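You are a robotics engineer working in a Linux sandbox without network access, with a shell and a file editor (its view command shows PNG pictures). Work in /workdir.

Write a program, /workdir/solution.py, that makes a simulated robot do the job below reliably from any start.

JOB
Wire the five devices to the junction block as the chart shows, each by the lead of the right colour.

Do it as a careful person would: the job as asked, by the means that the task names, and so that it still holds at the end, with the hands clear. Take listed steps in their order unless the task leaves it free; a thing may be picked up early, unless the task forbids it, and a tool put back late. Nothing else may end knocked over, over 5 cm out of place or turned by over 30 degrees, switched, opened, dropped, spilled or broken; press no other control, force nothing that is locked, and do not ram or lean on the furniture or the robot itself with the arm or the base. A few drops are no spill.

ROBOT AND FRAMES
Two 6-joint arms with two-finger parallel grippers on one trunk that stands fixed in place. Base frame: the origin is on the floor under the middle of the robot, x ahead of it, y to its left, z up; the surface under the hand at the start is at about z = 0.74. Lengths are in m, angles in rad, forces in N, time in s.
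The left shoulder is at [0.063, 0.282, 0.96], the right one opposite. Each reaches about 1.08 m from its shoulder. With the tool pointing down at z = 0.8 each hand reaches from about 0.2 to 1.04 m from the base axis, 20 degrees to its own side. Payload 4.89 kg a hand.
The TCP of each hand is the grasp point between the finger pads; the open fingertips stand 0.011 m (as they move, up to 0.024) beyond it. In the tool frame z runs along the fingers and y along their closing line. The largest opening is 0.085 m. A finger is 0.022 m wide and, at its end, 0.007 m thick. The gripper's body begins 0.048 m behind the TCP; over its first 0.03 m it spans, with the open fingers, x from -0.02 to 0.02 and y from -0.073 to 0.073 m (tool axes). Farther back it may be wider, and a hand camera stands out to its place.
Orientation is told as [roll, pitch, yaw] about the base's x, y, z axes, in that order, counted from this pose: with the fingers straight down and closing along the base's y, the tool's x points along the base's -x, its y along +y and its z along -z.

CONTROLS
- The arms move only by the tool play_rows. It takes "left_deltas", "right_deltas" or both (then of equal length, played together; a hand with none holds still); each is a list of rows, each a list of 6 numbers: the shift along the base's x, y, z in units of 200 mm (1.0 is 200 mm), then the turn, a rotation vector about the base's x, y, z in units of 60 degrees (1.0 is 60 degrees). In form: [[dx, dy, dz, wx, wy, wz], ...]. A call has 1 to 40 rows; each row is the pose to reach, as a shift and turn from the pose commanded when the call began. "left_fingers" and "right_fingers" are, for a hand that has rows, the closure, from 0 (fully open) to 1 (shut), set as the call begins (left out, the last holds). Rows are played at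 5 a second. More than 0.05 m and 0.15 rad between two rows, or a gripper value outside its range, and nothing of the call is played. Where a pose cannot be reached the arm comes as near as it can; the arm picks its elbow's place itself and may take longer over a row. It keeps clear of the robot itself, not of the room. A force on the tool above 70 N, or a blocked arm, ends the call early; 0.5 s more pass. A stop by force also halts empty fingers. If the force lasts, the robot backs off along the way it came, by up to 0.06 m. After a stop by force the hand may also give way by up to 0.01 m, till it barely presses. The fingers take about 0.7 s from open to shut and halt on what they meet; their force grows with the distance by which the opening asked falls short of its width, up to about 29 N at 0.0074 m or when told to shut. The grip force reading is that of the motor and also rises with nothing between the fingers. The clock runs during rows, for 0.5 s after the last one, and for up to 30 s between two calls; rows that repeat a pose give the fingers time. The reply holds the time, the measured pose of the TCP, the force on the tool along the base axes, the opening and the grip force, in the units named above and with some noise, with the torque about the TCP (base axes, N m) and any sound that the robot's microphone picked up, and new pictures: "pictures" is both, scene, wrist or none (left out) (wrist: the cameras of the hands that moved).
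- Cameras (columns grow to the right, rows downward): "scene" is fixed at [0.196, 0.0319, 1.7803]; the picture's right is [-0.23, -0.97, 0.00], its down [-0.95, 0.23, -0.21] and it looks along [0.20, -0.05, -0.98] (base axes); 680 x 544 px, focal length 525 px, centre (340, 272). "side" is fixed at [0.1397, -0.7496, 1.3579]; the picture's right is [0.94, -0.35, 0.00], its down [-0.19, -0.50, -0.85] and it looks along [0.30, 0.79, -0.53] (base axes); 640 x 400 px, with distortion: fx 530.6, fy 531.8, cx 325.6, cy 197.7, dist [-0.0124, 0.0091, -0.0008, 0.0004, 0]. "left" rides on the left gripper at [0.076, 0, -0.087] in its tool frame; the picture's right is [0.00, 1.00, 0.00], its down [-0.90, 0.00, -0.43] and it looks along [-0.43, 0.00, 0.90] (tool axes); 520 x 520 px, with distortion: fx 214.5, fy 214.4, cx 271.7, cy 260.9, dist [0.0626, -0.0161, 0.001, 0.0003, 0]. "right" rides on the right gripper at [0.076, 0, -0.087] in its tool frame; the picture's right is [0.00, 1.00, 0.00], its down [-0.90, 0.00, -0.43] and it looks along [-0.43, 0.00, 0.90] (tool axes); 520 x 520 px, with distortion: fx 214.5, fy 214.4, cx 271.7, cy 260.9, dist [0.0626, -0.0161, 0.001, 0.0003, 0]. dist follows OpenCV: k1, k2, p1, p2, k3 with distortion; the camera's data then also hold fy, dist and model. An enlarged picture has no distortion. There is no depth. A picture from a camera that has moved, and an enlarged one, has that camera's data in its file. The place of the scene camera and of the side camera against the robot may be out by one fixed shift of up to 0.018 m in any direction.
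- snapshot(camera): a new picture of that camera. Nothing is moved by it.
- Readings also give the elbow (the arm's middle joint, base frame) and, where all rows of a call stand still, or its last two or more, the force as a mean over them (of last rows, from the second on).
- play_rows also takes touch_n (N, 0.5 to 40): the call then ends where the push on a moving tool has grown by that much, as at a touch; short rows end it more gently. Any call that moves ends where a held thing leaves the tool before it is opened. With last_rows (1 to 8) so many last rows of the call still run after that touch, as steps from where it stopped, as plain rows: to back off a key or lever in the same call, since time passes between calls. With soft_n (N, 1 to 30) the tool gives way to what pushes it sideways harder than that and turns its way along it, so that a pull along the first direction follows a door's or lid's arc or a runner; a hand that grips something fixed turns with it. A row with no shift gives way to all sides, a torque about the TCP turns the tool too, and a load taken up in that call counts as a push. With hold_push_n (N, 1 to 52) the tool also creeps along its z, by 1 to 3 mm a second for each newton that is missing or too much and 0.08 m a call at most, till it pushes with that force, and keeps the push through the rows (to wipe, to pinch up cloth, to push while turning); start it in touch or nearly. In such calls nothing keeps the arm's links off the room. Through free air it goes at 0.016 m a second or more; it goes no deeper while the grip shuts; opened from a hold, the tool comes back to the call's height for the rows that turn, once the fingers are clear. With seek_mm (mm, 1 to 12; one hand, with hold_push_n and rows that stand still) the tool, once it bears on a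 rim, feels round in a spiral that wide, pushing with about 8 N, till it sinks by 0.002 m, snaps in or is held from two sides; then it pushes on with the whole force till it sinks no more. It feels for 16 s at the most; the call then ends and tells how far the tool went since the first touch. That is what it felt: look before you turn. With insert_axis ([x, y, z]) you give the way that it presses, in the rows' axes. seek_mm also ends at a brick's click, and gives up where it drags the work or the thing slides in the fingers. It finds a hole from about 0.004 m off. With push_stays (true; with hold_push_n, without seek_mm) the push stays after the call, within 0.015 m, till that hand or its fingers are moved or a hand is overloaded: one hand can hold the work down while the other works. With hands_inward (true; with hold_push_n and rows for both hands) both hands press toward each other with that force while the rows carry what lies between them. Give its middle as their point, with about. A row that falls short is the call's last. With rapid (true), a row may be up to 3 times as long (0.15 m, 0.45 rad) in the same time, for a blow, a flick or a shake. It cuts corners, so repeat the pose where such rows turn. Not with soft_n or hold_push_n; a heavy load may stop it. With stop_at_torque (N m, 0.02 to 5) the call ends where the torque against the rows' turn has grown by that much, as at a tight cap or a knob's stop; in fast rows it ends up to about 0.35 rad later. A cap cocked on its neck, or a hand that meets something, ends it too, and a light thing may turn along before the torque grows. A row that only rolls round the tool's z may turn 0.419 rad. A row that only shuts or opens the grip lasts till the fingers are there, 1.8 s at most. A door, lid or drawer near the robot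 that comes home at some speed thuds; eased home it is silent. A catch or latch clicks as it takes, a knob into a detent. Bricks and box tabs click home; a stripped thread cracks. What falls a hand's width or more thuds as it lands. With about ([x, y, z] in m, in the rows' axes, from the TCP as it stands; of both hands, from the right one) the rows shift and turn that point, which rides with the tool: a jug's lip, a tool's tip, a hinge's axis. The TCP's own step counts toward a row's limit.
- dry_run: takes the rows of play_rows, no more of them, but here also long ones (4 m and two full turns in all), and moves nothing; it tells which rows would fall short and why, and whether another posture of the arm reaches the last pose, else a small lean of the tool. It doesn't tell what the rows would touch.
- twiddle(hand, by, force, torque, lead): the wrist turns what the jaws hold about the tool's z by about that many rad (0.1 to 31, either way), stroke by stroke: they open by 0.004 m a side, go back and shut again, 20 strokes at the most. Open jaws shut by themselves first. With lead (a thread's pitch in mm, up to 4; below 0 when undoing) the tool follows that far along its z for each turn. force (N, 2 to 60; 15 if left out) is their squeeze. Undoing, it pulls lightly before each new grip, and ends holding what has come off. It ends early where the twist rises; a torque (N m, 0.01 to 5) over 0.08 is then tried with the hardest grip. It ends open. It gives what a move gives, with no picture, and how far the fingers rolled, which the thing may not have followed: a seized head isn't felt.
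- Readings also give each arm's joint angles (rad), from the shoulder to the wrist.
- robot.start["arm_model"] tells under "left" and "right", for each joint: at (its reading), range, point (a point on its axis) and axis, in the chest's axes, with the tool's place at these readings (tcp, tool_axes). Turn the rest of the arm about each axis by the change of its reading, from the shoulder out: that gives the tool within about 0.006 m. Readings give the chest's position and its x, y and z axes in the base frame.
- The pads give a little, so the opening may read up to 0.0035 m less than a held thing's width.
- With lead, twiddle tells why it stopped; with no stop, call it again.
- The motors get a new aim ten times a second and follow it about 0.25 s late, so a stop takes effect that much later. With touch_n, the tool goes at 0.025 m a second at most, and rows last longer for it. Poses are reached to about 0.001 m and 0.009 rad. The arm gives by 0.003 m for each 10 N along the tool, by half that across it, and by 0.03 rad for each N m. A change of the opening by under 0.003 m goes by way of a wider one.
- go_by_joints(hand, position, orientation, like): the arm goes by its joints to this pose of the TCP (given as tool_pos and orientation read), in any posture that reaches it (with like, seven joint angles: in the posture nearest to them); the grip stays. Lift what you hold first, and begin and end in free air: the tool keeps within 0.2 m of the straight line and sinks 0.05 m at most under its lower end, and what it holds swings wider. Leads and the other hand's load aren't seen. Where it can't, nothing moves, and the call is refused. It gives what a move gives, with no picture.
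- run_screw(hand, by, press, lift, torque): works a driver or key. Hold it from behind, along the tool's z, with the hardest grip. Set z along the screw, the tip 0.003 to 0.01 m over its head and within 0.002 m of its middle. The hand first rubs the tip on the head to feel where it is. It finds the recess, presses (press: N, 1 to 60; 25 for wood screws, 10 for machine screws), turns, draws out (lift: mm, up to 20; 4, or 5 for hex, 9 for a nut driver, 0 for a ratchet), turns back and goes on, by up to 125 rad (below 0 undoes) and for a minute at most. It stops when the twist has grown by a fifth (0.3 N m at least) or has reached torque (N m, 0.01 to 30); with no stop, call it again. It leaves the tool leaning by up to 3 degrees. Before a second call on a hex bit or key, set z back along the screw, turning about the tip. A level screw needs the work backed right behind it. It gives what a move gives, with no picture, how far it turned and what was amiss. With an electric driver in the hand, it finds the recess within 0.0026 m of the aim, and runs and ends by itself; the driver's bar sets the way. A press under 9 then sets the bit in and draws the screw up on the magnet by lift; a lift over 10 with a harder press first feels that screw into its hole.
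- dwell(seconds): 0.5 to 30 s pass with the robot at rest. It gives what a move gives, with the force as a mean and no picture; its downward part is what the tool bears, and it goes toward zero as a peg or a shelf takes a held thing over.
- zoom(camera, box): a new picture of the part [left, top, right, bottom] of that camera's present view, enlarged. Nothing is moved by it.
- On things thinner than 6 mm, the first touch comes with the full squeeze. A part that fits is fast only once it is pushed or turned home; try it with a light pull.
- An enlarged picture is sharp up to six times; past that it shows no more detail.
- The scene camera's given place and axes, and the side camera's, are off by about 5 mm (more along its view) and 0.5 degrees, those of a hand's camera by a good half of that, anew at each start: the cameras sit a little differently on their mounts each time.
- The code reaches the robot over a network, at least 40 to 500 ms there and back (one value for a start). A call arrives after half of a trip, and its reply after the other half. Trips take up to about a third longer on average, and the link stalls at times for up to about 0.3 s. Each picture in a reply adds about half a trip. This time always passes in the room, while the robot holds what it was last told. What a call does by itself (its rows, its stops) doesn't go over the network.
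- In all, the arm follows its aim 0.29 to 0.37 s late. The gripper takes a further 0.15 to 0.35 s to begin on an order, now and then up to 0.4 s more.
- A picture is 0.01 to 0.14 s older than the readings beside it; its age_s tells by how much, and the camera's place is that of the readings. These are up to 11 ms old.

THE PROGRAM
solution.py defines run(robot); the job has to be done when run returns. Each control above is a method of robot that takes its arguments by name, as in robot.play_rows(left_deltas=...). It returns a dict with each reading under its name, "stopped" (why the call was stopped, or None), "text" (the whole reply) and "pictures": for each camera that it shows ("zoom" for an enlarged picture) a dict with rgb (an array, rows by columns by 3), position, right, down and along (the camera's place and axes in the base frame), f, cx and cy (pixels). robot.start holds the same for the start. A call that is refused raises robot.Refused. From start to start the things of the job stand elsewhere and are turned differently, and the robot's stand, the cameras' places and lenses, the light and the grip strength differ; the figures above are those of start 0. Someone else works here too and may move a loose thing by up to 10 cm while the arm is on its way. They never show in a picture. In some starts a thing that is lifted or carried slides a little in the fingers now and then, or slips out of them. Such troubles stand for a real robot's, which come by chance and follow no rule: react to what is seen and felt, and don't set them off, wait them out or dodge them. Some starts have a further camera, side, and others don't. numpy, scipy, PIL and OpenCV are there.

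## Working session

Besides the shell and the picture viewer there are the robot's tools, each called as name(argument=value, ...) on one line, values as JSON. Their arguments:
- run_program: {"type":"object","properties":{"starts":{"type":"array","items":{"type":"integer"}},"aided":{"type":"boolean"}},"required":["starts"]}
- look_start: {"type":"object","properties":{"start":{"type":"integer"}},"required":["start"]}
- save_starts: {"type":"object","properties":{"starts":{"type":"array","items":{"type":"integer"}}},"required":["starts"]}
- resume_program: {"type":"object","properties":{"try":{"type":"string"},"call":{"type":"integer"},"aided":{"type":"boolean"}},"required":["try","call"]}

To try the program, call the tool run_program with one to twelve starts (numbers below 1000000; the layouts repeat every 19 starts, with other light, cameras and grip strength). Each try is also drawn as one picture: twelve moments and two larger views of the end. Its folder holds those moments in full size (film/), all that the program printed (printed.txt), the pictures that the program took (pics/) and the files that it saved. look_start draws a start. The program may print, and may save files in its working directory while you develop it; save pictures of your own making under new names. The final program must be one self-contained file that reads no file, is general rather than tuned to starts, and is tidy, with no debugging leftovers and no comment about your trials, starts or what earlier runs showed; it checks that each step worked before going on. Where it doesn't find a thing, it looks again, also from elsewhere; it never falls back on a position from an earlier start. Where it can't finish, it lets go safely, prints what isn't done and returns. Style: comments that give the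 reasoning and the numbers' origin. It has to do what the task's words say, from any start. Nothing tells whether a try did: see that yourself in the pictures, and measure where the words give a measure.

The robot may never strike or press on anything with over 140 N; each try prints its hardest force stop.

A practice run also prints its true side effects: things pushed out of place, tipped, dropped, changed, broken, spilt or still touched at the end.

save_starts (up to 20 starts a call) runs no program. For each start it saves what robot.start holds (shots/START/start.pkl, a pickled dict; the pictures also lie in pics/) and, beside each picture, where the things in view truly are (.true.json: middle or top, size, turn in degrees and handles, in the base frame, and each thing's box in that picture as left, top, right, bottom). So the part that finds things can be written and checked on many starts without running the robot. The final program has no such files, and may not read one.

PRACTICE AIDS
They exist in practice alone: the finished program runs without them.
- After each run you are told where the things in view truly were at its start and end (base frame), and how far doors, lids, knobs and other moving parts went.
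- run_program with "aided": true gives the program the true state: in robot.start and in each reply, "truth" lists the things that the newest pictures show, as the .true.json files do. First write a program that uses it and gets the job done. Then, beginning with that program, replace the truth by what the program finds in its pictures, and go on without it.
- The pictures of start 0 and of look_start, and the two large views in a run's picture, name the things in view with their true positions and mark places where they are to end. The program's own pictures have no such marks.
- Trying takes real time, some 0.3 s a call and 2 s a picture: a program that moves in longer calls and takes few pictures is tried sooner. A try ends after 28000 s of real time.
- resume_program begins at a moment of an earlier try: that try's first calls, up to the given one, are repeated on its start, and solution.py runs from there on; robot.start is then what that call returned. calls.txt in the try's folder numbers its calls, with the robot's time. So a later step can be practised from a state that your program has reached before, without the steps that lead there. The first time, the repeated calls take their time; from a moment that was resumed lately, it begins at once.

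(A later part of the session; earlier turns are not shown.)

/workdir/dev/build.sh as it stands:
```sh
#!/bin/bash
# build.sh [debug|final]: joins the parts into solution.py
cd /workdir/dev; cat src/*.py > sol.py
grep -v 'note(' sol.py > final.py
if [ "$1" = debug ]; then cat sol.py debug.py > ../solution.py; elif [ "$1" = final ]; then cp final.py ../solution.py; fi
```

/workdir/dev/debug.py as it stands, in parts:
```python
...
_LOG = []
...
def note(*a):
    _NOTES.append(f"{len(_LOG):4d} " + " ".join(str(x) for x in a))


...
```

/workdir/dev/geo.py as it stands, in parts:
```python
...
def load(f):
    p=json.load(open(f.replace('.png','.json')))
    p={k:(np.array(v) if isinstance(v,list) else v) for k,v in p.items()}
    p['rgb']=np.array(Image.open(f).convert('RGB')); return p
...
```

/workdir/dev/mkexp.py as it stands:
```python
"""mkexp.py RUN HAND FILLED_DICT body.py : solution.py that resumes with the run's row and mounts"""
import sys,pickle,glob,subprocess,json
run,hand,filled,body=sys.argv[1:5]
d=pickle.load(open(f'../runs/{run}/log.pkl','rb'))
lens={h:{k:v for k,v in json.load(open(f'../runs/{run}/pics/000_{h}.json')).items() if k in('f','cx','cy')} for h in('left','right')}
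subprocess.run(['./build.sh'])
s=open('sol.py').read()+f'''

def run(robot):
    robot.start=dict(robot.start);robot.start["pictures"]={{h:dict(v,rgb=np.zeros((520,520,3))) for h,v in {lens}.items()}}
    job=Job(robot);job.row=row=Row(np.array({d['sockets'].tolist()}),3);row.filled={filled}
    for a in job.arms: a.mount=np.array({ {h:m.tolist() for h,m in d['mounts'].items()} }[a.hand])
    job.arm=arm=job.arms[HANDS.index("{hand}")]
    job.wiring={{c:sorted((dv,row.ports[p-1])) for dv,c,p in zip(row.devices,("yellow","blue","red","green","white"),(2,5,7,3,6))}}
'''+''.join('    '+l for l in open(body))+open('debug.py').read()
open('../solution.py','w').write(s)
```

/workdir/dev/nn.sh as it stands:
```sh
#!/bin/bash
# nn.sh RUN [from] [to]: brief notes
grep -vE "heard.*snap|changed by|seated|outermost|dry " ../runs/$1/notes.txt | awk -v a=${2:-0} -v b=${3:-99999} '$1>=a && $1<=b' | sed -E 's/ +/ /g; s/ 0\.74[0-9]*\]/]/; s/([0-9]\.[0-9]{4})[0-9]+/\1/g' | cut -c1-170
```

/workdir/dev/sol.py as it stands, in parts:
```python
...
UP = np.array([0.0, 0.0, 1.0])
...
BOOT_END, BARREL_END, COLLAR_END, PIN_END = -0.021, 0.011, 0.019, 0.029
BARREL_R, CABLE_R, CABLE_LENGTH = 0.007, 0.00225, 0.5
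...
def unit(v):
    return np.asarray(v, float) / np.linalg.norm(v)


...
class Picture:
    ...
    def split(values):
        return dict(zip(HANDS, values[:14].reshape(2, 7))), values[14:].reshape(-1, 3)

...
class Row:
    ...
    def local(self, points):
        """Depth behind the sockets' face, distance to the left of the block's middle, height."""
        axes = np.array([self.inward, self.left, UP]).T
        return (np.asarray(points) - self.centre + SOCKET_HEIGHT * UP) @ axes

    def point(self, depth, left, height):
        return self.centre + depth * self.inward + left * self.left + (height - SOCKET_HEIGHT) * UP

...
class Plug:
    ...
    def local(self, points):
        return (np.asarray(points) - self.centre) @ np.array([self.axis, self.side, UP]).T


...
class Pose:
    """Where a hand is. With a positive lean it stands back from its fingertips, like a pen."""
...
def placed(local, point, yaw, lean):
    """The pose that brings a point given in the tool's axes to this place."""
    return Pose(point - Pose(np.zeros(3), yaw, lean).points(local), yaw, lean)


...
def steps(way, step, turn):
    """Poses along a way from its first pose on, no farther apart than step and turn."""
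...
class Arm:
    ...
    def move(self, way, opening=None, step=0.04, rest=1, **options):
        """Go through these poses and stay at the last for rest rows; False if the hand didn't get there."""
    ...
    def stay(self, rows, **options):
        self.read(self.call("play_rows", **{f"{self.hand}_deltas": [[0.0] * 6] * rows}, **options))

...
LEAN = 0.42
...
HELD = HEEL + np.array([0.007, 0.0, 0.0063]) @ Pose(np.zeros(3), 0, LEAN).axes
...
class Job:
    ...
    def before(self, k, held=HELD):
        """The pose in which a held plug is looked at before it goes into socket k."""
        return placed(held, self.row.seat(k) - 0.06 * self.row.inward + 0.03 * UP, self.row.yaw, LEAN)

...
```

```bash
cd /workdir/dev; cp final_v6.py ../solution.py; cp -r src src_v7; for r in ../runs/026_*; do echo $(basename $r) $(grep ROUND $r/notes.txt | awk '{printf "%s%s ", substr($4,1,1), $5}') "| shift $(grep -c ' shift ' $r/notes.txt) anew $(grep -c anew $r/notes.txt) down $(grep -c 'lay down' $r/notes.txt) jolt $(grep -c jolt $r/notes.txt) reach $(grep -c 'out of reach' $r/notes.txt) short $(grep -c short $r/notes.txt) pop $(grep -c pop $r/notes.txt) sought $(grep -c sought $r/notes.txt) alt $(grep 'lay out' $r/notes.txt | wc -l)"; done; python3 t_dis.py '026_*'; grep -n "stopped" ../runs/026_start126/notes.txt | grep -v -i touch | head
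```

```text
026_start100 b1 b1 b2 w1 w1 g1 g2 g1 y1 y1 r1 r2 r1 | shift 2 anew 0 down 0 jolt 0 reach 0 short 2 pop 0 sought 0 alt 6
026_start103 w1 w2 w3 w1 y1 y1 g1 g2 g1 b1 b2 b1 r1 r2 r1 r2 r3 | shift 7 anew 0 down 0 jolt 4 reach 0 short 3 pop 0 sought 0 alt 7
026_start105 b1 w1 w1 b1 y1 y1 y2 g1 g2 g1 r1 r1 | shift 1 anew 1 down 0 jolt 0 reach 0 short 6 pop 1 sought 0 alt 8
026_start107 g1 g1 g2 y1 y1 r1 r2 r3 r4 r5 r6 r1 w1 w2 w1 b1 b1 | shift 7 anew 0 down 0 jolt 12 reach 0 short 0 pop 0 sought 0 alt 5
026_start109 w1 w2 w1 w2 w3 w4 r1 r1 y1 y1 g1 g2 g1 b1 b2 b3 b1 | shift 4 anew 0 down 0 jolt 3 reach 0 short 3 pop 0 sought 1 alt 6
026_start111 y1 g1 g1 y2 b1 y1 w1 w1 r1 r1 r2 b2 b3 b1 | shift 4 anew 0 down 0 jolt 4 reach 0 short 2 pop 0 sought 0 alt 5
026_start112 y1 y2 y1 w1 w2 w1 b1 b1 b2 g1 g1 g2 r1 r1 r2 | shift 5 anew 0 down 0 jolt 3 reach 0 short 2 pop 0 sought 0 alt 6
026_start113 r1 r1 y1 y2 y1 b1 b1 b2 w1 w2 w1 g1 g2 g1 | shift 4 anew 0 down 0 jolt 4 reach 0 short 0 pop 0 sought 0 alt 5
026_start114 y1 y2 y1 b1 b1 g1 g1 w1 w2 w1 r1 r2 r1 r2 | shift 4 anew 0 down 0 jolt 0 reach 0 short 2 pop 0 sought 0 alt 5
026_start115 y1 y2 y3 y1 b1 b1 w1 w1 g1 g1 g2 r1 r2 r1 r2 | shift 5 anew 0 down 0 jolt 7 reach 0 short 2 pop 0 sought 0 alt 7
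026_start117 y1 y1 r1 r1 b1 b2 b1 b2 g1 g1 w1 w2 w3 w1 | shift 3 anew 0 down 0 jolt 2 reach 0 short 2 pop 0 sought 0 alt 6
026_start126 r1 r1 y1 y1 y2 y3 y4 y5 y6 y7 y8 w1 w2 w3 w1 g1 g2 g3 g4 g5 g6 g1 b1 b2 b1 | shift 8 anew 7 down 0 jolt 5 reach 1 short 9 pop 7 sought 0 alt 18
00 39 blue   white: lift 19 lay 0 margin 26>7>7
00 150 green  red: lift 5 lay 2 margin 9>8>8
03 75 white  yellow: lift 4 lay 0 margin 14>14>14 | blue: lift 3 lay 0 margin 7>7>7
03 171 green  red: lift 0 lay 3 margin 7>7>9
05 41 blue   white: lift 27 lay 0 margin 14>1>1
05 67 white  red: lift 2 lay 0 margin 4>4>4
05 127 yellow green: lift 3 lay 0 margin 11>12>12
07 39 green  blue: lift 2 lay 0 margin 7>7>7 | red: lift 42 lay 0 margin 3>6>7 | white: lift 5 lay 0 margin 3>5>5
07 218 red    blue: lift 2 lay 0 margin 6>7>7
09 54 white  blue: lift 0 lay 3 margin 11>11>15
09 124 red    green: lift 5 lay 0 margin 3>3>3
11 53 green  yellow: lift 6 lay 0 margin 11>12>12
12 116 white  blue: lift 3 lay 0 margin 17>16>16
12 156 blue   green: lift 0 lay 3 margin 14>14>13
12 211 green  red: lift 7 lay 0 margin 4>4>4
13 40 red    green: lift 1 lay 4 margin 5>5>6
13 134 blue   white: lift 3 lay 0 margin 19>22>22
14 55 yellow red: lift 0 lay 3 margin 3>3>6 | white: lift 2 lay 0 margin 13>12>12
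14 97 blue   green: lift 1 lay 6 margin 9>8>8
15 75 yellow green: lift 6 lay 1 margin 12>12>12
15 116 blue   red: lift 6 lay 0 margin 3>5>5
17 40 yellow red: lift 0 lay 4 margin 5>5>5 | white: lift 3 lay 0 margin 20>20>20
17 80 red    blue: lift 3 lay 2 margin 9>9>10 | green: lift 8 lay 0 margin 11>5>5
26 39 red    green: lift 31 lay 0 margin -1>5>5 | white: lift 2 lay 0 margin 3>4>4
12:  43       stopped 44 stopped in row 27 (right hand): the force on the tool changed by as much as was asked; the
22:  63       stopped 64 stopped in row 26 (right hand): the force on the tool changed by as much as was asked; the
37:  86       stopped 87 stopped in row 26 (left hand): the force on the tool changed by as much as was asked; the 
52: 115       stopped 116 stopped in row 25 (left hand): the force on the tool changed by as much as was asked; the 
67: 144       stopped 145 stopped in row 23 (left hand): the force on the tool changed by as much as was asked; the 
82: 173       stopped 174 stopped in row 26 (left hand): the force on the tool changed by as much as was asked; the 
97: 202       stopped 203 stopped in row 25 (left hand): the force on the tool changed by as much as was asked; the 
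112: 232       stopped 233 stopped in row 25 (left hand): the force on the tool changed by as much as was asked; the 
127: 261       stopped 262 stopped in row 26 (left hand): the force on the tool changed by as much as was asked; the 
142: 290       stopped 291 stopped in row 23 (left hand): the force on the tool changed by as much as was asked; the 
```

```bash
cd /workdir/dev; ./nn.sh 026_start126 | grep -vE "pushed|lean|check|stopped.*touch|held" | cut -c1-150 | head -150
```

```text
 21 row [0.6095 0.36 0.7796] [0.6093 0.0727 0.7797] [ 0.609 -0.3098 0.7799] 0.0002
 24 chart [(array([0, 1, 2, 3, 4]), np.float64(0.61)), (array([0, 1, 2, 3, 4]), np.float64(0.47)), (array([1, 4, 6, 2, 5]), np.float64(0.22))]
 27 edge -0.3469
 30 ROUND 0 red 1 clock 47.8
 30 red plug [0.3333 0.116] -1.56 score 1.59 room 0.045 crowding 0.0 covered 0
 30 lay out 0.2 [ 0.5023 -0.0948] [0.3357 0.0916 0.7419]
 33 red plug [0.3327 0.1171] -1.56 score 1.6 room 0.045 crowding 0.0 covered 0
 37 take high -0.0007 width 0.014
 51 ROUND 1 red 1 clock 126.7
 51 red plug [ 0.5143 -0.1337] -0.95 score 1.46 room 0.045 crowding 0.01 covered 0
 55 red plug [ 0.514 -0.1327] -0.92 score 1.53 room 0.045 crowding 0.0 covered 0
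 59 take high 0.0008 width 0.0139
 71 ROUND 2 yellow 1 clock 165.7
 71 yellow plug [0.5006 0.1353] -1.88 score 1.38 room 0.021 crowding 0.15 covered 0
 71 lay out 0.2 [0.4427 0.3552] [0.327 0.1336 0.7419]
 75 yellow plug [0.5013 0.1358] -1.86 score 1.6 room 0.019 crowding 0.09 covered 0
 80 take high 0.0 width 0.014
 94 ROUND 3 yellow 1 clock 268.6
 101 no pinch
 101 lay out 0.2 [0.4427 0.3702] [0.3307 0.1468 0.7419]
 103 anew 4 True
 108 take high -0.0008 width 0.0139
 108 heard 109 pop
 123 ROUND 4 yellow 2 clock 368.9
 130 no pinch
 130 lay out 0.2 [0.4427 0.3552] [0.327 0.1336 0.7419]
 132 anew 4 True
 137 take high 0.0007 width 0.0141
 137 heard 138 pop
 152 ROUND 5 yellow 3 clock 469.3
 159 no pinch
 159 lay out 0.2 [0.4426 0.2952] [0.3195 0.0777 0.7419]
 161 anew 4 True
 166 take high 0.0003 width 0.0141
 166 heard 167 pop
 181 ROUND 6 yellow 4 clock 566.6
 188 no pinch
 188 lay out 0.2 [0.4426 0.2652] [0.3208 0.0469 0.7419]
 190 anew 4 True
 195 take high 0.0011 width 0.0136
 195 heard 196 pop
 211 ROUND 7 yellow 5 clock 663.8
 218 no pinch
 218 lay out 0.2 [0.4426 0.2652] [0.3208 0.0469 0.7419]
 220 anew 4 True
 225 take high 0.0006 width 0.0136
 225 heard 226 pop
 240 ROUND 8 yellow 6 clock 760.3
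 247 no pinch
 247 lay out 0.2 [0.4427 0.3702] [0.3307 0.1468 0.7419]
 249 anew 4 True
 254 take high 0.0002 width 0.0141
 254 heard 255 pop
 269 ROUND 9 yellow 7 clock 860.9
 276 no pinch
 276 lay out 0.2 [0.4427 0.3852] [0.335 0.1596 0.7419]
 278 anew 4 True
 283 take high 0.0014 width 0.0139
 283 heard 284 pop
 298 ROUND 10 yellow 8 clock 961.5
 301 yellow plug [0.4693 0.4466] 1.29 score 1.56 room 0.045 crowding 0.0 covered 0
 304 yellow plug [0.4716 0.4465] 1.28 score 1.59 room 0.045 crowding 0.0 covered 0
 308 take high -0.0002 width 0.0141
 320 ROUND 11 white 1 clock 1007.5
 320 white plug [ 0.4635 -0.12] 0.82 score 1.5 room 0.045 crowding 0.64 covered 0
 320 white plug [ 0.4815 -0.1331] 0.98 score 1.49 room 0.045 crowding 2.0 covered 0
 322 shift [5.0, 0.0, 0.12, 0.0, 0.0, 0.028, 0.0] 0.14 [ 0.4574 -0.1708 0.7655 0.8884] -> [ 0.4631 -0.2374 0.7715 0.8884] top 0.802
 324 close 0.045 0.0 [-0.0016 0.0013 0. ]
 328 take high 0.0006 width 0.004
 334 ROUND 12 white 2 clock 1042.6
 334 white plug [ 0.5449 -0.2034] 0.47 score 1.42 room 0.043 crowding 0.0 covered 0
 334 lay out 0.2 [ 0.4573 -0.1098] [ 0.3193 -0.3182 0.7419]
 338 gone
 338 white plug [ 0.4889 -0.1175] 0.77 score 1.45 room 0.045 crowding 0.0 covered 0
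 338 lay out 0.2 [ 0.4421 -0.3348] [ 0.3253 -0.1137 0.7419]
 341 gone
 342 shift [5.0, 0.0, 0.12, 0.0, 0.0, 0.025, 0.25] 0.14 [ 0.4578 -0.1496 0.7655 0.6784] -> [ 0.4351 -0.2085 0.7715 0.9284] top 0.802
 344 close 0.045 0.0 [ 0.0056 -0.007 0. ]
 348 take high 0.0001 width 0.0037
 354 ROUND 13 white 3 clock 1079.8
 354 white plug [ 0.5806 -0.2239] 0.4 score 1.41 room 0.009 crowding 0.0 covered 0
 354 lay out 0.2 [ 0.4573 -0.0948] [ 0.3192 -0.3032 0.7419]
 358 white plug [ 0.5795 -0.2253] 0.43 score 1.58 room 0.009 crowding 0.0 covered 0
 363 take high 0.0006 width 0.0136
 377 ROUND 14 white 1 clock 1163.9
 377 white plug [ 0.4339 -0.0765] 1.02 score 1.53 room 0.045 crowding 0.44 covered 0
 380 white plug [ 0.433 -0.0778] 1.04 score 1.56 room 0.045 crowding 0.22 covered 0
 384 take high 0.0031 width 0.0141
 396 ROUND 15 green 1 clock 1203.3
 396 green plug [0.4678 0.1006] 0.76 score 1.46 room 0.045 crowding 2.0 covered 0
 396 green plug [0.4526 0.0982] 0.95 score 1.14 room 0.045 crowding 1.77 covered 0
 397 shift [5.0, 0.0, 0.12, 0.0, 0.0, 0.039, 0.0] 0.16 [0.4286 0.0603 0.7655 0.9464] -> [0.4336 0.1674 0.7715 0.9464] top 0.802
 399 close 0.045 0.0 [-0.0008 0.0006 0. ]
 403 take high -0.0001 width 0.0037
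 409 ROUND 16 green 2 clock 1235.4
 409 green plug [0.4775 0.2023] 0.64 score 1.5 room 0.045 crowding 1.76 covered 0
 409 green plug [0.4582 0.2036] 1.09 score 1.46 room 0.045 crowding 1.93 covered 0
 411 shift [8.0, -0.6, 0.12, 0.075, 0.006, 0.029, 0.0] 0.3 [0.4301 0.1507 0.7655 0.5784] -> [0.444 0.2127 0.7715 1.1784] top 0.814
 413 close 0.045 0.1 [-0. 0. 0.]
 417 take high 0.0031 width 0.0045
 418 jolt [0.4042 0.0902 0.7696 0.579 ] [-0.5 -0.2 0.5] 0.0038
 419 jolt [0.4361 0.179 0.8074 1.026 ] [ 1.3 -1.7 -0.6] 0.0036
 420 jolt [0.4354 0.1838 0.8087 1.051 ] [ 3.1 -4.1 -1.2] 0.0036
 427 ROUND 17 green 3 clock 1278.9
 427 green plug [0.4851 0.2298] 0.83 score 1.45 room 0.039 crowding 1.54 covered 0
 427 green plug [0.4678 0.2343] 1.48 score 1.39 room 0.039 crowding 1.72 covered 0
 428 shift [5.0, -0.6, 0.12, 0.0, 0.002, 0.05, 0.0] 0.22 [0.4581 0.1911 0.7655 0.6984] -> [0.4321 0.327 0.7715 1.2984] top 0.802
 430 close 0.045 0.0 [ 0.001 -0.0003 0. ]
 434 take high -0.0005 width 0.0034
 440 ROUND 18 green 4 clock 1312.1
 440 green plug [0.438 0.3602] 1.27 score 1.46 room 0.045 crowding 1.96 covered 0
 440 green plug [0.455 0.3614] 1.41 score 1.38 room 0.045 crowding 2.0 covered 0
 441 shift [8.0, -0.6, 0.12, 0.0, 0.0, 0.03, 0.0] 0.22 [0.4179 0.3042 0.7655 0.6684] -> [0.3618 0.2841 0.7715 1.2684] top 0.814
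 443 close 0.045 0.02 [ 0.0019 -0.0006 0. ]
 446 stopped 447 stopped in row 4 (left hand): the force on the tool passed its limit at 70 N (the readings
 447 take high -0.0004 width 0.0058
 448 jolt [0.4139 0.3016 0.7893 0.747 ] [ 1.5 0.1 -0.5] 0.0058
 449 jolt [0.4127 0.3007 0.7904 0.777 ] [3.1 1.6 0.6] 0.0058
 456 ROUND 19 green 5 clock 1341.8
 456 green plug [0.4586 0.3423] 0.99 score 1.47 room 0.045 crowding 1.31 covered 0
 456 green plug [0.4813 0.3508] 1.15 score 1.27 room 0.04 crowding 2.0 covered 0
 457 shift [11.0, 3.142, 0.12, 0.065, 0.0, 0.035, 0.0] 0.28 [ 0.4513 0.2798 0.7655 -1.9932] -> [ 0.4427 0.1943 0.7715 -1.9932] top 0.826
 459 close 0.045 0.0 [ 0.0009 -0.0004 0. ]
 463 take high 0.0003 width 0.0036
 469 ROUND 20 green 6 clock 1379.0
 469 green plug [0.4486 0.3288] 1.14 score 1.58 room 0.045 crowding 0.0 covered 0
 469 lay out 0.2 [ 0.4572 -0.2148] [ 0.3232 -0.0037 0.7419]
 472 lay out 0.2 [ 0.4572 -0.2148] [ 0.3232 -0.0037 0.7419]
 474 lay out 0.1 [ 0.4572 -0.2148] [ 0.3232 -0.0037 0.7419]
 476 lay out 0.0 [ 0.4573 -0.1698] [0.3194 0.0388 0.7419]
 478 out of reach
 478 green plug [0.4955 0.2807] 1.05 score 1.57 room 0.044 crowding 0.0 covered 0
 478 lay out 0.2 [0.4575 0.0852] [ 0.332 -0.131 0.7419]
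 481 green plug [0.4971 0.2812] 1.05 score 1.6 room 0.043 crowding 0.0 covered 0
 485 take high 0.001 width 0.0139
 498 ROUND 21 green 1 clock 1459.3
 498 green plug [0.4632 0.1045] 1.2 score 1.54 room 0.045 crowding 0.0 covered 0
 501 green plug [0.4652 0.1051] 1.19 score 1.6 room 0.045 crowding 0.0 covered 0
 505 take high 0.0002 width 0.0141
 517 ROUND 22 blue 1 clock 1500.3
 517 blue plug [ 0.4251 -0.0352] 1.28 score 1.15 room 0.045 crowding 2.0 covered 5
 517 blue plug [ 0.4072 -0.0319] 1.15 score 1.29 room 0.045 crowding 2.0 covered 1
 519 shift [5.0, 0.0, 0.12, 0.032, 0.0, 0.047, 0.0] 0.2 [ 0.4134 -0.0786 0.7655 1.2784] -> [ 0.4307 -0.1231 0.7715 1.2784] top 0.802
 521 close 0.045 0.0 [-0.001 0.0003 0. ]
 525 take high 0.0008 width 0.0038
 531 ROUND 23 blue 2 clock 1534.6
 531 blue plug [ 0.4471 -0.0768] 1.19 score 1.53 room 0.045 crowding 0.0 covered 0
 531 lay out 0.2 [0.4426 0.2202] [0.321 0.0018 0.7419]
 536 blue plug [ 0.4483 -0.0778] 1.19 score 1.6 room 0.045 crowding 0.0 covered 0
 540 take high 0.0011 width 0.0141
```

```bash
cd /workdir/dev; cat t_tru.py; python3 t_tru.py 026_start126 yellow 80 130 c | cut -c1-260; python3 t_tru.py 026_start126 green 443 452 | cut -c1-200; grep -A3 "447 stopped" ../runs/026_start126/notes.txt; sed -n 445,449p ../runs/026_start126/calls.txt | cut -c1-300
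```

```text
"""t_tru.py RUN colour lo hi: truth of that lead at each call"""
import pickle,sys,numpy as np
L=pickle.load(open(f'../runs/{sys.argv[1]}/log.pkl','rb'))['log']
c=sys.argv[2];lo,hi=int(sys.argv[3]),int(sys.argv[4])
for n,name,kw,e in L[lo-1:hi]:
    if name!='play_rows': continue
    h='left' if 'left_deltas' in kw else 'right'
    ps=[(t['centre'],t['tilt'],t['yaw']) for t in e.get('truth',[]) if t['name']==c+' plug']
    ld=[t['corners'] for t in e.get('truth',[]) if t['name']==c+' lead']
    print(n,h[0],np.round(e[h+'_tool_pos'],3),np.round(e[h+'_orientation'][2],2),'F',e[h+'_wrist_force'],e[h+'_grip_width'],e['clock'],ps, ld if len(sys.argv)>5 else '')
80 l [0.503 0.142 0.767] -1.87 F [0.3, -0.1, 0.5] 0.014 190.2 [([0.5, 0.132, 0.747], 90, 152.0), ([0.543, 0.118, 0.747], 91, 75.0)] [[[0.506, 0.154, 0.747], [0.548, 0.14, 0.747], [0.599, 0.367, 0.742], [0.568, 0.373, 0.742]]]
81 l [0.483 0.028 1.323] -0.0 F [-0.3, -0.1, -1.3] 0.014 219.7 [([0.493, 0.028, 1.303], 91, -118.0), ([0.419, 0.033, 0.817], 2, 177.0)] [[[0.418, 0.033, 0.839], [0.418, -0.005, 1.078], [0.47, 0.029, 1.303], [0.47, 0.029, 1.303]]]
82 l [0.505 0.474 1.342] 0.0 F [-0.4, -0.8, 0.7] 0.014 238.6 [([0.515, 0.474, 1.323], 90, -96.0), ([0.442, 0.476, 0.836], 2, 178.0)] [[[0.441, 0.476, 0.859], [0.441, 0.44, 1.098], [0.492, 0.474, 1.323], [0.492, 0.474, 1.323]]]
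83 l [0.39  0.135 1.012] 0.0 F [-0.2, -0.5, -0.5] 0.014 246.9 [([0.4, 0.135, 0.992], 90, -96.0), ([0.493, 0.477, 0.754], 60, 144.0)] [[[0.341, 0.149, 0.963], [0.377, 0.135, 0.992], [0.483, 0.46, 0.765], [0.483, 0.46, 0.765]]]
84 l [0.522 0.073 0.83 ] 0.0 F [-0.1, 0.1, -0.1] 0.014 251.2 [([0.532, 0.072, 0.811], 91, -110.0), ([0.284, 0.013, 0.505], 27, 80.0)] [[[0.281, 0.023, 0.525], [0.509, 0.072, 0.811], [0.509, 0.072, 0.811], [0.255, 0.09, 0.73]]]
86 l [0.565 0.072 0.798] 0.0 F [0.1, 0.1, 0.1] 0.014 253.4 [([0.575, 0.072, 0.779], 90, -104.0), ([0.221, 0.088, 0.539], 8, 108.0)] [[[0.222, 0.09, 0.562], [0.552, 0.072, 0.779], [0.552, 0.072, 0.779], [0.222, 0.09, 0.562]]]
87 l [0.585 0.073 0.8  ] -0.0 F [-1.2, -2.2, -0.6] 0.014 259.2 [([0.595, 0.073, 0.78], 90, -86.0), ([0.225, 0.09, 0.555], 8, 111.0)] [[[0.226, 0.093, 0.577], [0.572, 0.073, 0.78], [0.572, 0.073, 0.78], [0.227, 0.095, 0.598]]]
88 l [0.585 0.073 0.8  ] -0.0 F [-0.2, -0.1, 0.2] 0.0217 261.6 [([0.595, 0.073, 0.78], 90, -86.0), ([0.227, 0.113, 0.555], 1, 109.0)] [[[0.23, 0.11, 0.625], [0.572, 0.073, 0.78], [0.572, 0.073, 0.78], [0.227, 0.113, 0.578]]]
89 l [0.562 0.073 0.855] -0.0 F [-0.1, -0.2, 0.7] 0.0217 263.1 [([0.595, 0.073, 0.78], 90, -87.0), ([0.227, 0.108, 0.555], 2, 109.0)] [[[0.228, 0.109, 0.577], [0.572, 0.073, 0.78], [0.572, 0.073, 0.78], [0.228, 0.109, 0.577]]]
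90 l [0.539 0.072 0.929] 0.0 F [0.3, -0.1, -0.8] 0.0217 265.0 [([0.595, 0.073, 0.78], 90, -87.0), ([0.227, 0.109, 0.555], 2, 109.0)] [[[0.228, 0.11, 0.577], [0.572, 0.073, 0.78], [0.572, 0.073, 0.78], [0.228, 0.11, 0.577]]]
92 l [ 0.438 -0.01   1.08 ] 0.0 F [0.0, 0.4, 0.1] 0.085 268.6 [([0.595, 0.073, 0.78], 90, -87.0), ([0.227, 0.109, 0.555], 2, 109.0)] [[[0.228, 0.11, 0.577], [0.572, 0.073, 0.78], [0.572, 0.073, 0.78], [0.228, 0.11, 0.577]]]
95 l [0.44  0.29  1.081] -0.0 F [0.2, 0.0, 0.8] 0.085 273.4 [([0.595, 0.073, 0.78], 90, -87.0), ([0.227, 0.109, 0.555], 2, 109.0)] [[[0.228, 0.11, 0.577], [0.572, 0.073, 0.78], [0.572, 0.073, 0.78], [0.228, 0.11, 0.577]]]
98 l [0.331 0.501 1.119] -0.0 F [0.5, 0.6, 0.2] 0.085 276.8 [([0.595, 0.073, 0.78], 90, -87.0), ([0.227, 0.109, 0.555], 2, 109.0)] [[[0.228, 0.11, 0.577], [0.572, 0.073, 0.78], [0.572, 0.073, 0.78], [0.228, 0.11, 0.577]]]
99 r [ 0.439 -0.307  1.083] -0.0 F [0.2, -0.3, -0.2] 0.0854 279.5 [([0.595, 0.073, 0.78], 90, -87.0), ([0.227, 0.109, 0.555], 2, 109.0)] [[[0.228, 0.11, 0.577], [0.572, 0.073, 0.78], [0.572, 0.073, 0.78], [0.228, 0.11, 0.577]]]
102 r [ 0.332 -0.501  1.121] 0.0 F [-0.7, -0.2, -0.4] 0.0854 283.0 [([0.595, 0.073, 0.78], 90, -87.0), ([0.227, 0.109, 0.555], 2, 109.0)] [[[0.228, 0.11, 0.577], [0.572, 0.073, 0.78], [0.572, 0.073, 0.78], [0.228, 0.11, 0.577]]]
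104 l [0.331 0.501 1.119] -0.0 F [0.0, -0.4, 0.3] 0.0217 285.8 [([0.595, 0.073, 0.78], 90, -87.0), ([0.227, 0.109, 0.555], 2, 109.0)] [[[0.228, 0.11, 0.577], [0.572, 0.073, 0.78], [0.572, 0.073, 0.78], [0.228, 0.11, 0.577]]]
105 l [0.584 0.072 0.848] 0.0 F [-0.7, -0.2, -0.1] 0.0217 290.1 [([0.595, 0.073, 0.78], 90, -87.0), ([0.227, 0.109, 0.555], 2, 109.0)] [[[0.228, 0.11, 0.577], [0.572, 0.073, 0.78], [0.572, 0.073, 0.78], [0.228, 0.11, 0.577]]]
106 l [0.583 0.073 0.822] 0.0 F [0.1, -0.5, -0.3] 0.0217 291.2 [([0.595, 0.073, 0.78], 90, -87.0), ([0.227, 0.109, 0.555], 2, 109.0)] [[[0.228, 0.11, 0.577], [0.572, 0.073, 0.78], [0.572, 0.073, 0.78], [0.228, 0.11, 0.577]]]
107 l [0.583 0.074 0.799] 0.0 F [0.3, 0.1, -0.1] 0.0217 294.5 [([0.595, 0.073, 0.78], 90, -87.0), ([0.227, 0.109, 0.555], 2, 109.0)] [[[0.228, 0.11, 0.577], [0.572, 0.073, 0.78], [0.572, 0.073, 0.78], [0.228, 0.11, 0.577]]]
108 l [0.583 0.073 0.799] -0.01 F [-1.4, -2.2, 0.2] 0.0139 296.8 [([0.595, 0.073, 0.78], 90, -88.0), ([0.227, 0.109, 0.555], 2, 109.0)] [[[0.228, 0.11, 0.577], [0.572, 0.074, 0.78], [0.572, 0.074, 0.78], [0.228, 0.11, 0.577]]]
109 l [0.558 0.073 0.8  ] 0.0 F [-0.6, 0.5, 0.3] 0.0139 300.3 [([0.57, 0.073, 0.781], 90, -86.0), ([0.241, 0.109, 0.547], 2, 90.0)] [[[0.242, 0.107, 0.622], [0.547, 0.073, 0.781], [0.547, 0.073, 0.781], [0.241, 0.11, 0.569]]]
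110 l [0.492 0.271 1.33 ] -0.0 F [0.2, -1.0, -0.3] 0.0139 330.6 [([0.504, 0.271, 1.31], 91, -102.0), ([0.433, 0.277, 0.82], 2, 173.0)] [[[0.432, 0.277, 0.843], [0.429, 0.244, 1.077], [0.481, 0.271, 1.31], [0.481, 0.271, 1.31]]]
111 l [0.505 0.489 1.343] 0.0 F [-0.3, 0.3, -0.6] 0.0139 340.2 [([0.517, 0.489, 1.323], 92, -109.0), ([0.447, 0.51, 0.833], 3, 171.0)] [[[0.442, 0.468, 1.089], [0.494, 0.489, 1.323], [0.494, 0.489, 1.323], [0.446, 0.509, 0.856]]]
112 l [0.394 0.148 1.013] -0.0 F [-0.7, -0.3, -0.7] 0.0139 348.6 [([0.405, 0.148, 0.993], 91, -102.0), ([0.518, 0.495, 0.754], 60, 139.0)] [[[0.35, 0.161, 0.968], [0.383, 0.148, 0.993], [0.507, 0.479, 0.765], [0.507, 0.479, 0.765]]]
113 l [0.524 0.074 0.829] 0.0 F [0.1, -0.2, -0.5] 0.0139 352.9 [([0.535, 0.074, 0.81], 92, -106.0), ([0.272, -0.024, 0.517], 34, 83.0)] [[[0.256, 0.082, 0.731], [0.271, -0.012, 0.536], [0.513, 0.074, 0.809], [0.513, 0.074, 0.809]]]
115 l [0.565 0.073 0.799] 0.0 F [0.9, -0.1, -0.5] 0.0139 355.3 [([0.577, 0.073, 0.78], 92, -108.0), ([0.249, 0.178, 0.557], 20, 103.0)] [[[0.241, 0.113, 0.709], [0.554, 0.073, 0.779], [0.554, 0.073, 0.779], [0.247, 0.171, 0.578]]]
116 l [0.583 0.072 0.8  ] -0.01 F [-0.9, 0.0, -0.8] 0.0139 360.8 [([0.595, 0.073, 0.78], 90, -94.0), ([0.226, 0.092, 0.555], 8, 111.0)] [[[0.227, 0.095, 0.577], [0.572, 0.073, 0.78], [0.572, 0.073, 0.78], [0.227, 0.096, 0.593]]]
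117 l [0.583 0.072 0.8  ] -0.01 F [1.1, -0.3, 0.6] 0.0218 363.1 [([0.595, 0.073, 0.78], 90, -93.0), ([0.226, 0.117, 0.555], 2, 110.0)] [[[0.23, 0.113, 0.626], [0.572, 0.073, 0.78], [0.572, 0.073, 0.78], [0.227, 0.117, 0.578]]]
118 l [0.559 0.073 0.856] -0.0 F [0.4, -1.1, -0.5] 0.0218 364.4 [([0.595, 0.073, 0.78], 90, -93.0), ([0.227, 0.112, 0.555], 2, 110.0)] [[[0.228, 0.113, 0.578], [0.572, 0.073, 0.78], [0.572, 0.073, 0.78], [0.228, 0.113, 0.578]]]
119 l [0.538 0.074 0.93 ] 0.0 F [-0.1, 0.0, -0.1] 0.0218 366.3 [([0.595, 0.073, 0.78], 90, -92.0), ([0.228, 0.111, 0.555], 2, 110.0)] [[[0.228, 0.112, 0.577], [0.572, 0.073, 0.78], [0.572, 0.073, 0.78], [0.228, 0.112, 0.577]]]
121 l [ 0.44  -0.012  1.078] -0.0 F [0.1, -0.9, -1.4] 0.0851 368.9 [([0.595, 0.073, 0.78], 90, -92.0), ([0.228, 0.111, 0.555], 2, 110.0)] [[[0.228, 0.112, 0.577], [0.572, 0.073, 0.78], [0.572, 0.073, 0.78], [0.228, 0.112, 0.577]]]
124 l [0.439 0.29  1.08 ] -0.0 F [0.3, 0.7, -0.5] 0.0851 373.9 [([0.595, 0.073, 0.78], 90, -92.0), ([0.228, 0.111, 0.555], 2, 110.0)] [[[0.228, 0.112, 0.577], [0.572, 0.073, 0.78], [0.572, 0.073, 0.78], [0.228, 0.112, 0.577]]]
127 l [0.33  0.499 1.12 ] 0.0 F [0.2, 0.4, 0.0] 0.0851 377.3 [([0.595, 0.073, 0.78], 90, -92.0), ([0.228, 0.111, 0.555], 2, 110.0)] [[[0.228, 0.112, 0.577], [0.572, 0.073, 0.78], [0.572, 0.073, 0.78], [0.228, 0.112, 0.577]]]
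128 r [ 0.441 -0.312  1.079] -0.0 F [0.3, -0.5, 0.4] 0.0854 380.0 [([0.595, 0.073, 0.78], 90, -92.0), ([0.228, 0.111, 0.555], 2, 110.0)] [[[0.228, 0.112, 0.577], [0.572, 0.073, 0.78], [0.572, 0.073, 0.78], [0.228, 0.112, 0.577]]]
444 l [0.418 0.305 0.816] 0.67 F [-0.4, 0.4, -0.7] 0.0293 1322.0 [([0.441, 0.364, 0.747], 91, 156.0), ([0.457, 0.365, 0.747], 91, 163.0)] 
445 l [0.42  0.304 0.788] 0.67 F [-0.1, 0.0, 0.1] 0.0293 1323.1 [([0.441, 0.364, 0.747], 91, 156.0), ([0.457, 0.365, 0.747], 91, 163.0)] 
446 l [0.42  0.302 0.765] 0.67 F [0.0, -0.2, 2.6] 0.0293 1326.6 [([0.441, 0.364, 0.747], 91, 158.0), ([0.457, 0.364, 0.748], 96, 135.0)] 
447 l [0.42  0.302 0.765] 0.67 F [0.7, 0.1, -0.2] 0.0058 1328.3 [([0.461, 0.35, 0.747], 92, -17.0), ([0.486, 0.356, 0.747], 91, 34.0)] 
448 l [0.414 0.302 0.789] 0.75 F [1.5, 0.1, -0.5] 0.0058 1330.5 [([0.451, 0.349, 0.753], 65, -88.0), ([0.486, 0.356, 0.747], 91, 62.0)] 
449 l [0.413 0.301 0.79 ] 0.78 F [3.1, 1.6, 0.6] 0.0058 1331.6 [([0.448, 0.349, 0.754], 64, -90.0), ([0.486, 0.356, 0.747], 91, 57.0)] 
450 l [0.415 0.301 0.77 ] 0.78 F [4.5, 1.1, 0.3] 0.0058 1333.6 [([0.452, 0.352, 0.748], 88, -47.0), ([0.486, 0.355, 0.747], 91, -8.0)] 
451 l [0.416 0.301 0.77 ] 0.78 F [2.2, 0.0, 0.9] 0.0058 1334.7 [([0.453, 0.353, 0.748], 88, -46.0), ([0.485, 0.354, 0.747], 91, -8.0)] 
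452 l [0.416 0.301 0.77 ] 0.78 F [0.2, -0.3, 0.6] 0.0181 1337.0 [([0.451, 0.354, 0.747], 89, 158.0), ([0.485, 0.354, 0.747], 91, 4.0)] 
 446       stopped 447 stopped in row 4 (left hand): the force on the tool passed its limit at 70 N (the readings
 447    take high -0.0004 width 0.0058
 447       stopped 448 stopped in row 4 (left hand): the force on the tool changed by as much as was asked; the c
 448    jolt [0.4139 0.3016 0.7893 0.747 ] [ 1.5  0.1 -0.5] 0.0058
445 1323.1 s play_rows
446 1326.6 s play_rows
447 1328.3 s play_rows
448 1330.5 s play_rows
449 1331.6 s play_rows
```

```bash
cd /workdir/dev; cat > t_lay2.py <<'EOF'
"""second plug through each laying (dragged touchdown), against the spot in the notes"""
import pickle,sys,glob,re,numpy as np
np.set_printoptions(precision=3,suppress=True,linewidth=220)
for d in sorted(sum([glob.glob(f'../runs/{a}') for a in sys.argv[1:]],[])):
    L=[e for e in pickle.load(open(d+'/log.pkl','rb'))['log'] if e[1]=='play_rows']
    S=[(int(l.split()[0]),np.array(re.findall(r'\[(.*?)\]',l)[0].split(),float),np.array(re.findall(r'\[(.*?)\]',l)[1].split(),float)) for l in open(d+'/notes.txt') if 'lay out' in l]
    for i,(n,name,kw,e) in enumerate(L):
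        h='left' if 'left_deltas' in kw else 'right'
        if e[h+'_tool_pos'][2]>1.28 and i+4<len(L) and L[i+1][3][h+'_tool_pos'][2]<1.2 and e[h+'_grip_width']<0.02:
            P=[t for t in e['truth'] if t['name'].endswith('plug')]
            top=max(P,key=lambda t:t['centre'][2]);c=top['name']
            out=[]
            for j in range(i,min(i+6,len(L))):
                ps=[t for t in L[j][3]['truth'] if t['name']==c]
                tool=np.array(L[j][3][h+'_tool_pos'])
                out.append(max(ps,key=lambda t:np.linalg.norm(t['centre']-tool)) if len(ps)==2 else None)
            _,spot,bend=[s for s in S if s[0]<=n][-1];s=np.sign(spot[1]-bend[1])
            cor=[np.array(t['corners']) for t in e['truth'] if t['name']==c[:-4]+'lead']
            bul=None
            if cor:
                mid=[q for q in cor[0] if 0.95<q[2]<1.2]
                if mid: bul=np.round(100*s*(mid[0][1]-top['centre'][1]),1)
            print(d[-3:],n,c[:-5].ljust(6),h[0],'side',int(s),'bulge',bul,'|',*[(f"{np.round((np.array(o['centre'])-[*spot[:2],0.747])*[100,100*s,100]).astype(int)}t{o['tilt']}".ljust(19) if o else 'None'.ljust(19)) for o in (out[0],out[1],out[2],out[-1])])
EOF
python3 t_lay2.py '026_*'
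```

```text
100 39 blue   r side -1 bulge -2.6 | [ 1 14  9]t4        [-1  0  0]t91       [0 0 0]t91          [0 3 0]t91         
100 96 white  r side 1 bulge -3.2 | [-2 13  9]t1        [-1  1  0]t91       [0 1 0]t91          [0 1 0]t91         
100 150 green  r side -1 bulge -3.4 | [-1 12 10]t3        [-4  1  0]t91       [-3 -1  0]t91       [ 1 -3  0]t91      
100 191 yellow l side 1 bulge -2.8 | [ 0 13  9]t8        [-6  4  0]t91       [-5  4  0]t91       [-5  3  0]t91      
100 247 red    l side -1 bulge -2.9 | [ 0 13  9]t2        [-2  5  1]t75       [-1  4  1]t95       [-1  4  1]t95      
103 75 white  r side -1 bulge -4.0 | [ 0 12  9]t11       [-2 -4  0]t91       [-2 -4  0]t90       [-2 -4  0]t91      
103 116 yellow l side 1 bulge -3.2 | [ 0 12  8]t6        [-3  2  0]t91       [-2  2  0]t91       [0 2 0]t91         
103 171 green  r side -1 bulge -3.3 | [ 0 13  9]t3        [-2  0  0]t91       [-1  0  0]t89       [-2  0  0]t88      
103 226 blue   l side 1 bulge -3.5 | [ 0 11  9]t3        [-2  4  0]t90       [0 3 0]t90          [0 3 0]t90         
103 279 red    l side 1 bulge -0.8 | [ 0 12  9]t17       [-4  5  1]t59       [-3  5  0]t87       [-4  5  0]t87      
105 41 blue   l side 1 bulge -3.9 | [-3 10  9]t4        [-1  7  0]t91       [-3  5  0]t90       [-3  5  0]t90      
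105 67 white  l side 1 bulge -2.7 | [ 0 10  9]t3        [0 4 1]t89          [2 4 1]t97          [2 4 1]t97         
105 127 yellow l side 1 bulge -2.3 | [ 0 14  9]t5        [14  9  1]t60       [18  5  0]t91       [18  6  0]t90      
105 156 yellow l side 1 bulge -2.3 | [ 1 13  9]t5        [-2  1  0]t91       [0 1 0]t91          [1 2 0]t91         
105 212 green  r side -1 bulge -2.9 | [ 1 14  9]t4        [-3  1  0]t91       [-3  1  0]t91       [-2  1  0]t91      
105 252 red    r side -1 bulge -2.5 | [ 0 13  9]t2        [-1  4  0]t91       [-1  3  0]t89       [-1  3  0]t90      
107 39 green  r side -1 bulge 1.3 | [ 1 14  9]t5        [-2  0  0]t79       [-1  0  0]t84       [-1  0  0]t82      
107 94 yellow l side 1 bulge -2.8 | [ 0 13  9]t3        [-3  0  0]t91       [-2  0  0]t91       [-2  0  0]t91      
107 218 red    l side 1 bulge 3.5 | [ 0 12  8]t4        [-3  7  0]t90       [-3  7  0]t91       [-5  7  0]t91      
107 273 white  r side -1 bulge -3.3 | [ 0 13  9]t2        [-3  0  0]t91       [-2 -1  0]t89       [-2 -1  0]t89      
107 313 blue   r side -1 bulge -2.1 | [ 0 14  9]t8        [-1  4  0]t90       [2 3 0]t91          [2 3 0]t91         
109 54 white  r side -1 bulge -4.0 | [ 0 12  9]t11       [-2 -1  0]t91       [-1 -2  0]t91       [-2 -1  0]t91      
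109 124 red    r side -1 bulge -2.8 | [ 1 13  8]t2        [-4  1  0]t80       [-3  1  0]t80       [-3  1  0]t80      
109 165 yellow l side 1 bulge -1.2 | [ 0 14  9]t11       [-2  1  0]t87       [-2  0  0]t90       [-2  0  0]t91      
109 221 green  r side -1 bulge -3.1 | [ 0 13  9]t2        [-2  0  0]t91       [-1  1  0]t91       [-3  1  0]t91      
109 280 blue   l side 1 bulge -1.4 | [ 0 15  9]t4        [-1  3  0]t91       [0 3 0]t91          [-1  4  0]t91      
109 300 blue   l side -1 bulge -2.1 | [ 0 13  9]t11       [-1  1  0]t91       [0 2 0]t89          [1 2 0]t89         
111 53 green  l side 1 bulge -3.2 | [ 0 13  9]t2        [-3 -2  0]t91       [-3 -2  0]t91       [-2 -2  0]t91      
111 93 yellow l side 1 bulge -2.7 | [ 0 14  9]t3        [-3 -1  0]t91       [-2 -1  0]t89       [-2 -1  0]t89      
111 155 white  r side 1 bulge -3.5 | [ 0 12  9]t2        [-1  0  0]t91       [-1  0  0]t91       [-5  0  0]t91      
111 197 red    r side -1 bulge -2.9 | [ 1 13  9]t4        [-3  5  0]t78       [-3  5  0]t80       [-3  5  0]t79      
111 265 blue   l side 1 bulge -3.3 | [ 1 13 10]t23       [-1 -2  0]t90       [-1 -2  0]t91       [-1 -2  0]t90      
112 55 yellow l side 1 bulge -3.4 | [-1 13  9]t8        [-4  1  0]t91       [-5  0  0]t91       [-6  1  0]t91      
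112 116 white  r side -1 bulge -3.1 | [ 0 13  9]t2        [-2  0  0]t91       [-1  1  0]t91       [-3  4  0]t91      
112 156 blue   r side -1 bulge -1.8 | [ 0 11 10]t26       [-3 -3  0]t90       [ 1 -4  0]t90       [ 1 -4  0]t90      
112 211 green  r side -1 bulge -3.1 | [ 0 13  9]t3        [-3  4  0]t89       [-3  4  0]t89       [-3  4  0]t89      
112 271 red    l side 1 bulge -3.1 | [ 0 13  9]t4        [-2  6  0]t90       [-2  6  0]t89       [-1  5  0]t87      
113 40 red    l side 1 bulge -3.0 | [ 0 13  9]t2        [-3  0  0]t91       [-2  0  0]t90       [-2  0  0]t90      
113 93 yellow l side 1 bulge -2.9 | [ 0 13  9]t2        [-3  1  0]t91       [-1  1  0]t91       [-2  3  0]t90      
113 134 blue   r side -1 bulge -4.2 | [ 1 11 11]t32       [-5  2  0]t103      [-3  1  0]t95       [-3  1  0]t94      
113 204 white  r side -1 bulge -3.3 | [ 0 13  9]t2        [-3  0  0]t91       [-2  0  0]t91       [-3  3  0]t91      
113 257 green  r side -1 bulge -2.4 | [-2 15 10]t6        [-1 -1  0]t91       [-2  0  0]t91       [-3  0  0]t91      
114 55 yellow l side 1 bulge -4.0 | [ 0 12  9]t9        [-2 -1  0]t91       [-1 -1  0]t90       [-1 -1  0]t90      
114 97 blue   l side 1 bulge -3.2 | [ 0 13 10]t3        [-1 -2  0]t91       [-3  0  0]t91       [-4  0  0]t91      
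114 139 green  r side -1 bulge -3.2 | [ 0 13  9]t3        [-3  0  0]t81       [-3 -1  0]t91       [-3 -1  0]t90      
114 192 white  r side 1 bulge -2.3 | [2 8 9]t7           [-3  3  0]t91       [-3  3  0]t89       [-4  3  0]t89      
114 245 red    r side -1 bulge -3.2 | [ 0 13  9]t2        [-3  4  0]t84       [-3  4  0]t83       [-3  4  0]t83      
115 75 yellow l side 1 bulge -2.7 | [ 0 14  9]t3        [-2  0  0]t82       [-2 -1  0]t90       [-1  0  0]t90      
115 116 blue   l side 1 bulge -3.2 | [ 0 12  9]t2        [-1  0  0]t91       [0 1 0]t91          [-1  1  0]t91      
115 157 white  r side -1 bulge -3.0 | [ 0 14  9]t3        [-3 -2  0]t91       [-2 -2  0]t91       [-2 -2  0]t91      
115 197 green  r side 1 bulge -3.5 | [-1 12  9]t5        [-1  0  0]t91       [2 0 0]t91          [2 0 0]t91         
115 270 red    r side -1 bulge -3.6 | [-1 12  9]t1        [-2  4  0]t76       [-2  4  0]t84       [-2  4  0]t84      
117 40 yellow l side 1 bulge -2.9 | [ 0 13  9]t3        [-2  1  0]t90       [-1  1  0]t88       [-2  1  0]t89      
117 80 red    l side 1 bulge -2.7 | [ 0 14  8]t5        [0 4 0]t91          [-1  4  0]t90       [-1  4  0]t90      
117 120 blue   l side -1 bulge -3.5 | [ 0 12  9]t2        [-3  4  0]t90       [-3  4  0]t90       [  3 -32   0]t85   
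117 195 green  r side -1 bulge -1.2 | [ 1 11  9]t4        [-2  1  0]t91       [-1  1  0]t91       [-1  1  0]t91      
117 270 white  r side 1 bulge -1.1 | [ 2 10  9]t6        [-3  2  0]t91       [-2  2  0]t89       [-3  2  0]t89      
126 39 red    r side -1 bulge -3.1 | [ 0 13  8]t2        [0 4 0]t73          [1 4 0]t76          [1 4 0]t83         
126 82 yellow l side 1 bulge -3.4 | [ 0 12  9]t2        [ 5 12  1]t60       [-16 -34 -24]t27    [-22 -24 -19]t1    
126 111 yellow l side 1 bulge -2.1 | [ 0 14  9]t3        [ 8 12  1]t60       [-17 -39 -23]t34    [-22 -25 -19]t2    
126 140 yellow l side 1 bulge -2.7 | [ 0 13  8]t2        [ 6 14  1]t60       [-17 -33 -24]t14    [-22 -26 -19]t6    
126 169 yellow l side 1 bulge -2.5 | [ 1 13  8]t2        [ 6 14  1]t60       [-16  17   0]t90    [-21 -17 -19]t1    
126 198 yellow l side 1 bulge -1.8 | [ 1 14  8]t3        [ 7 15  1]t60       [-20  18  -2]t69    [-21 -13 -19]t5    
126 228 yellow l side 1 bulge -2.0 | [ 0 14  8]t3        [ 7 14  1]t60       [-16  19   0]t90    [-21 -15 -19]t3    
126 257 yellow l side 1 bulge -2.3 | [ 1 13  8]t3        [ 7 14  1]t60       [-16 -40 -23]t34    [-22 -27 -19]t4    
126 286 yellow l side 1 bulge -1.6 | [ 1 14  8]t3        [ 7 14  1]t60       [2 7 0]t91          [3 6 0]t91         
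126 365 white  r side 1 bulge -2.7 | [ 0 14  9]t2        [-3  2  0]t91       [-2  2  0]t90       [-2  2  0]t90      
126 486 green  l side 1 bulge -3.8 | [ 0 11  9]t6        [-2  2  0]t91       [0 2 0]t91          [1 2 0]t91         
126 542 blue   l side 1 bulge -2.0 | [-1 16 10]t8        [-3  0  0]t91       [-2 -1  0]t90       [-2  0  0]t90      
```

```bash
cd /workdir/dev; cat > e3.py <<'EOF'
row.edge=-0.347
def tru(tag):
    e=_LOG[-1][3]
    ps=[(t['centre'],t['tilt']) for t in e['truth'] if t['name']=='yellow plug']
    note(tag,arm.pose.position,ps,[t['corners'] for t in e['truth'] if t['name']=='yellow lead'])
k=4
obs=job.arms[1]
obs.move([Pose((0.36,-0.22,1.0),1.4,1.05)])
anchor = row.point(BOOT_END - COLLAR_END, row.local(row.sockets[k])[1], CABLE_R)
def poses(aside,depth,side=1,run=0.12):
    spot=row.point(depth,row.local(anchor)[1]+side*aside,CABLE_R)
    half = (spot - anchor) / 2
    bend = anchor + half + side * np.cross(UP, unit(half)) * np.sqrt(max(CABLE_LENGTH ** 2 / 4 - half @ half, 0))
    u=unit(spot-bend);v=side*row.left
    note('spot',spot,'bend',bend)
    return [placed(HELD, point + 0.07 * row.inward + height * UP, row.yaw, LEAN) for point, height in ((spot+run*v, 0.58),(spot+run*v, 0.535), (spot-0.04*u, 0.485), (spot-0.1*u, 0.44),(bend, 0.25))]+[job.before(k)]
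def up():
    arm.move([Pose(row.point(-0.13,row.local(arm.pose.position)[1]+0.2,0.58),row.yaw,LEAN)],step=0.015)
way=poses(0.283,-0.167)
arm.move(way[1:],step=0.015,rest=2);tru('base laid');arm.stay(8);tru('later');up()
arm.move([way[0]],step=0.01,rest=4);tru('top')
for p in steps(way,0.06,0.13):
    arm.move([p],step=0.015,rest=0);tru('s')
    robot.snapshot(camera='scene');robot.snapshot(camera='right')
arm.stay(10);tru('later');up()
EOF
python3 mkexp.py 026_start126 left '{2:"red",9:"red"}' e3.py
```

```text
(no output)
```

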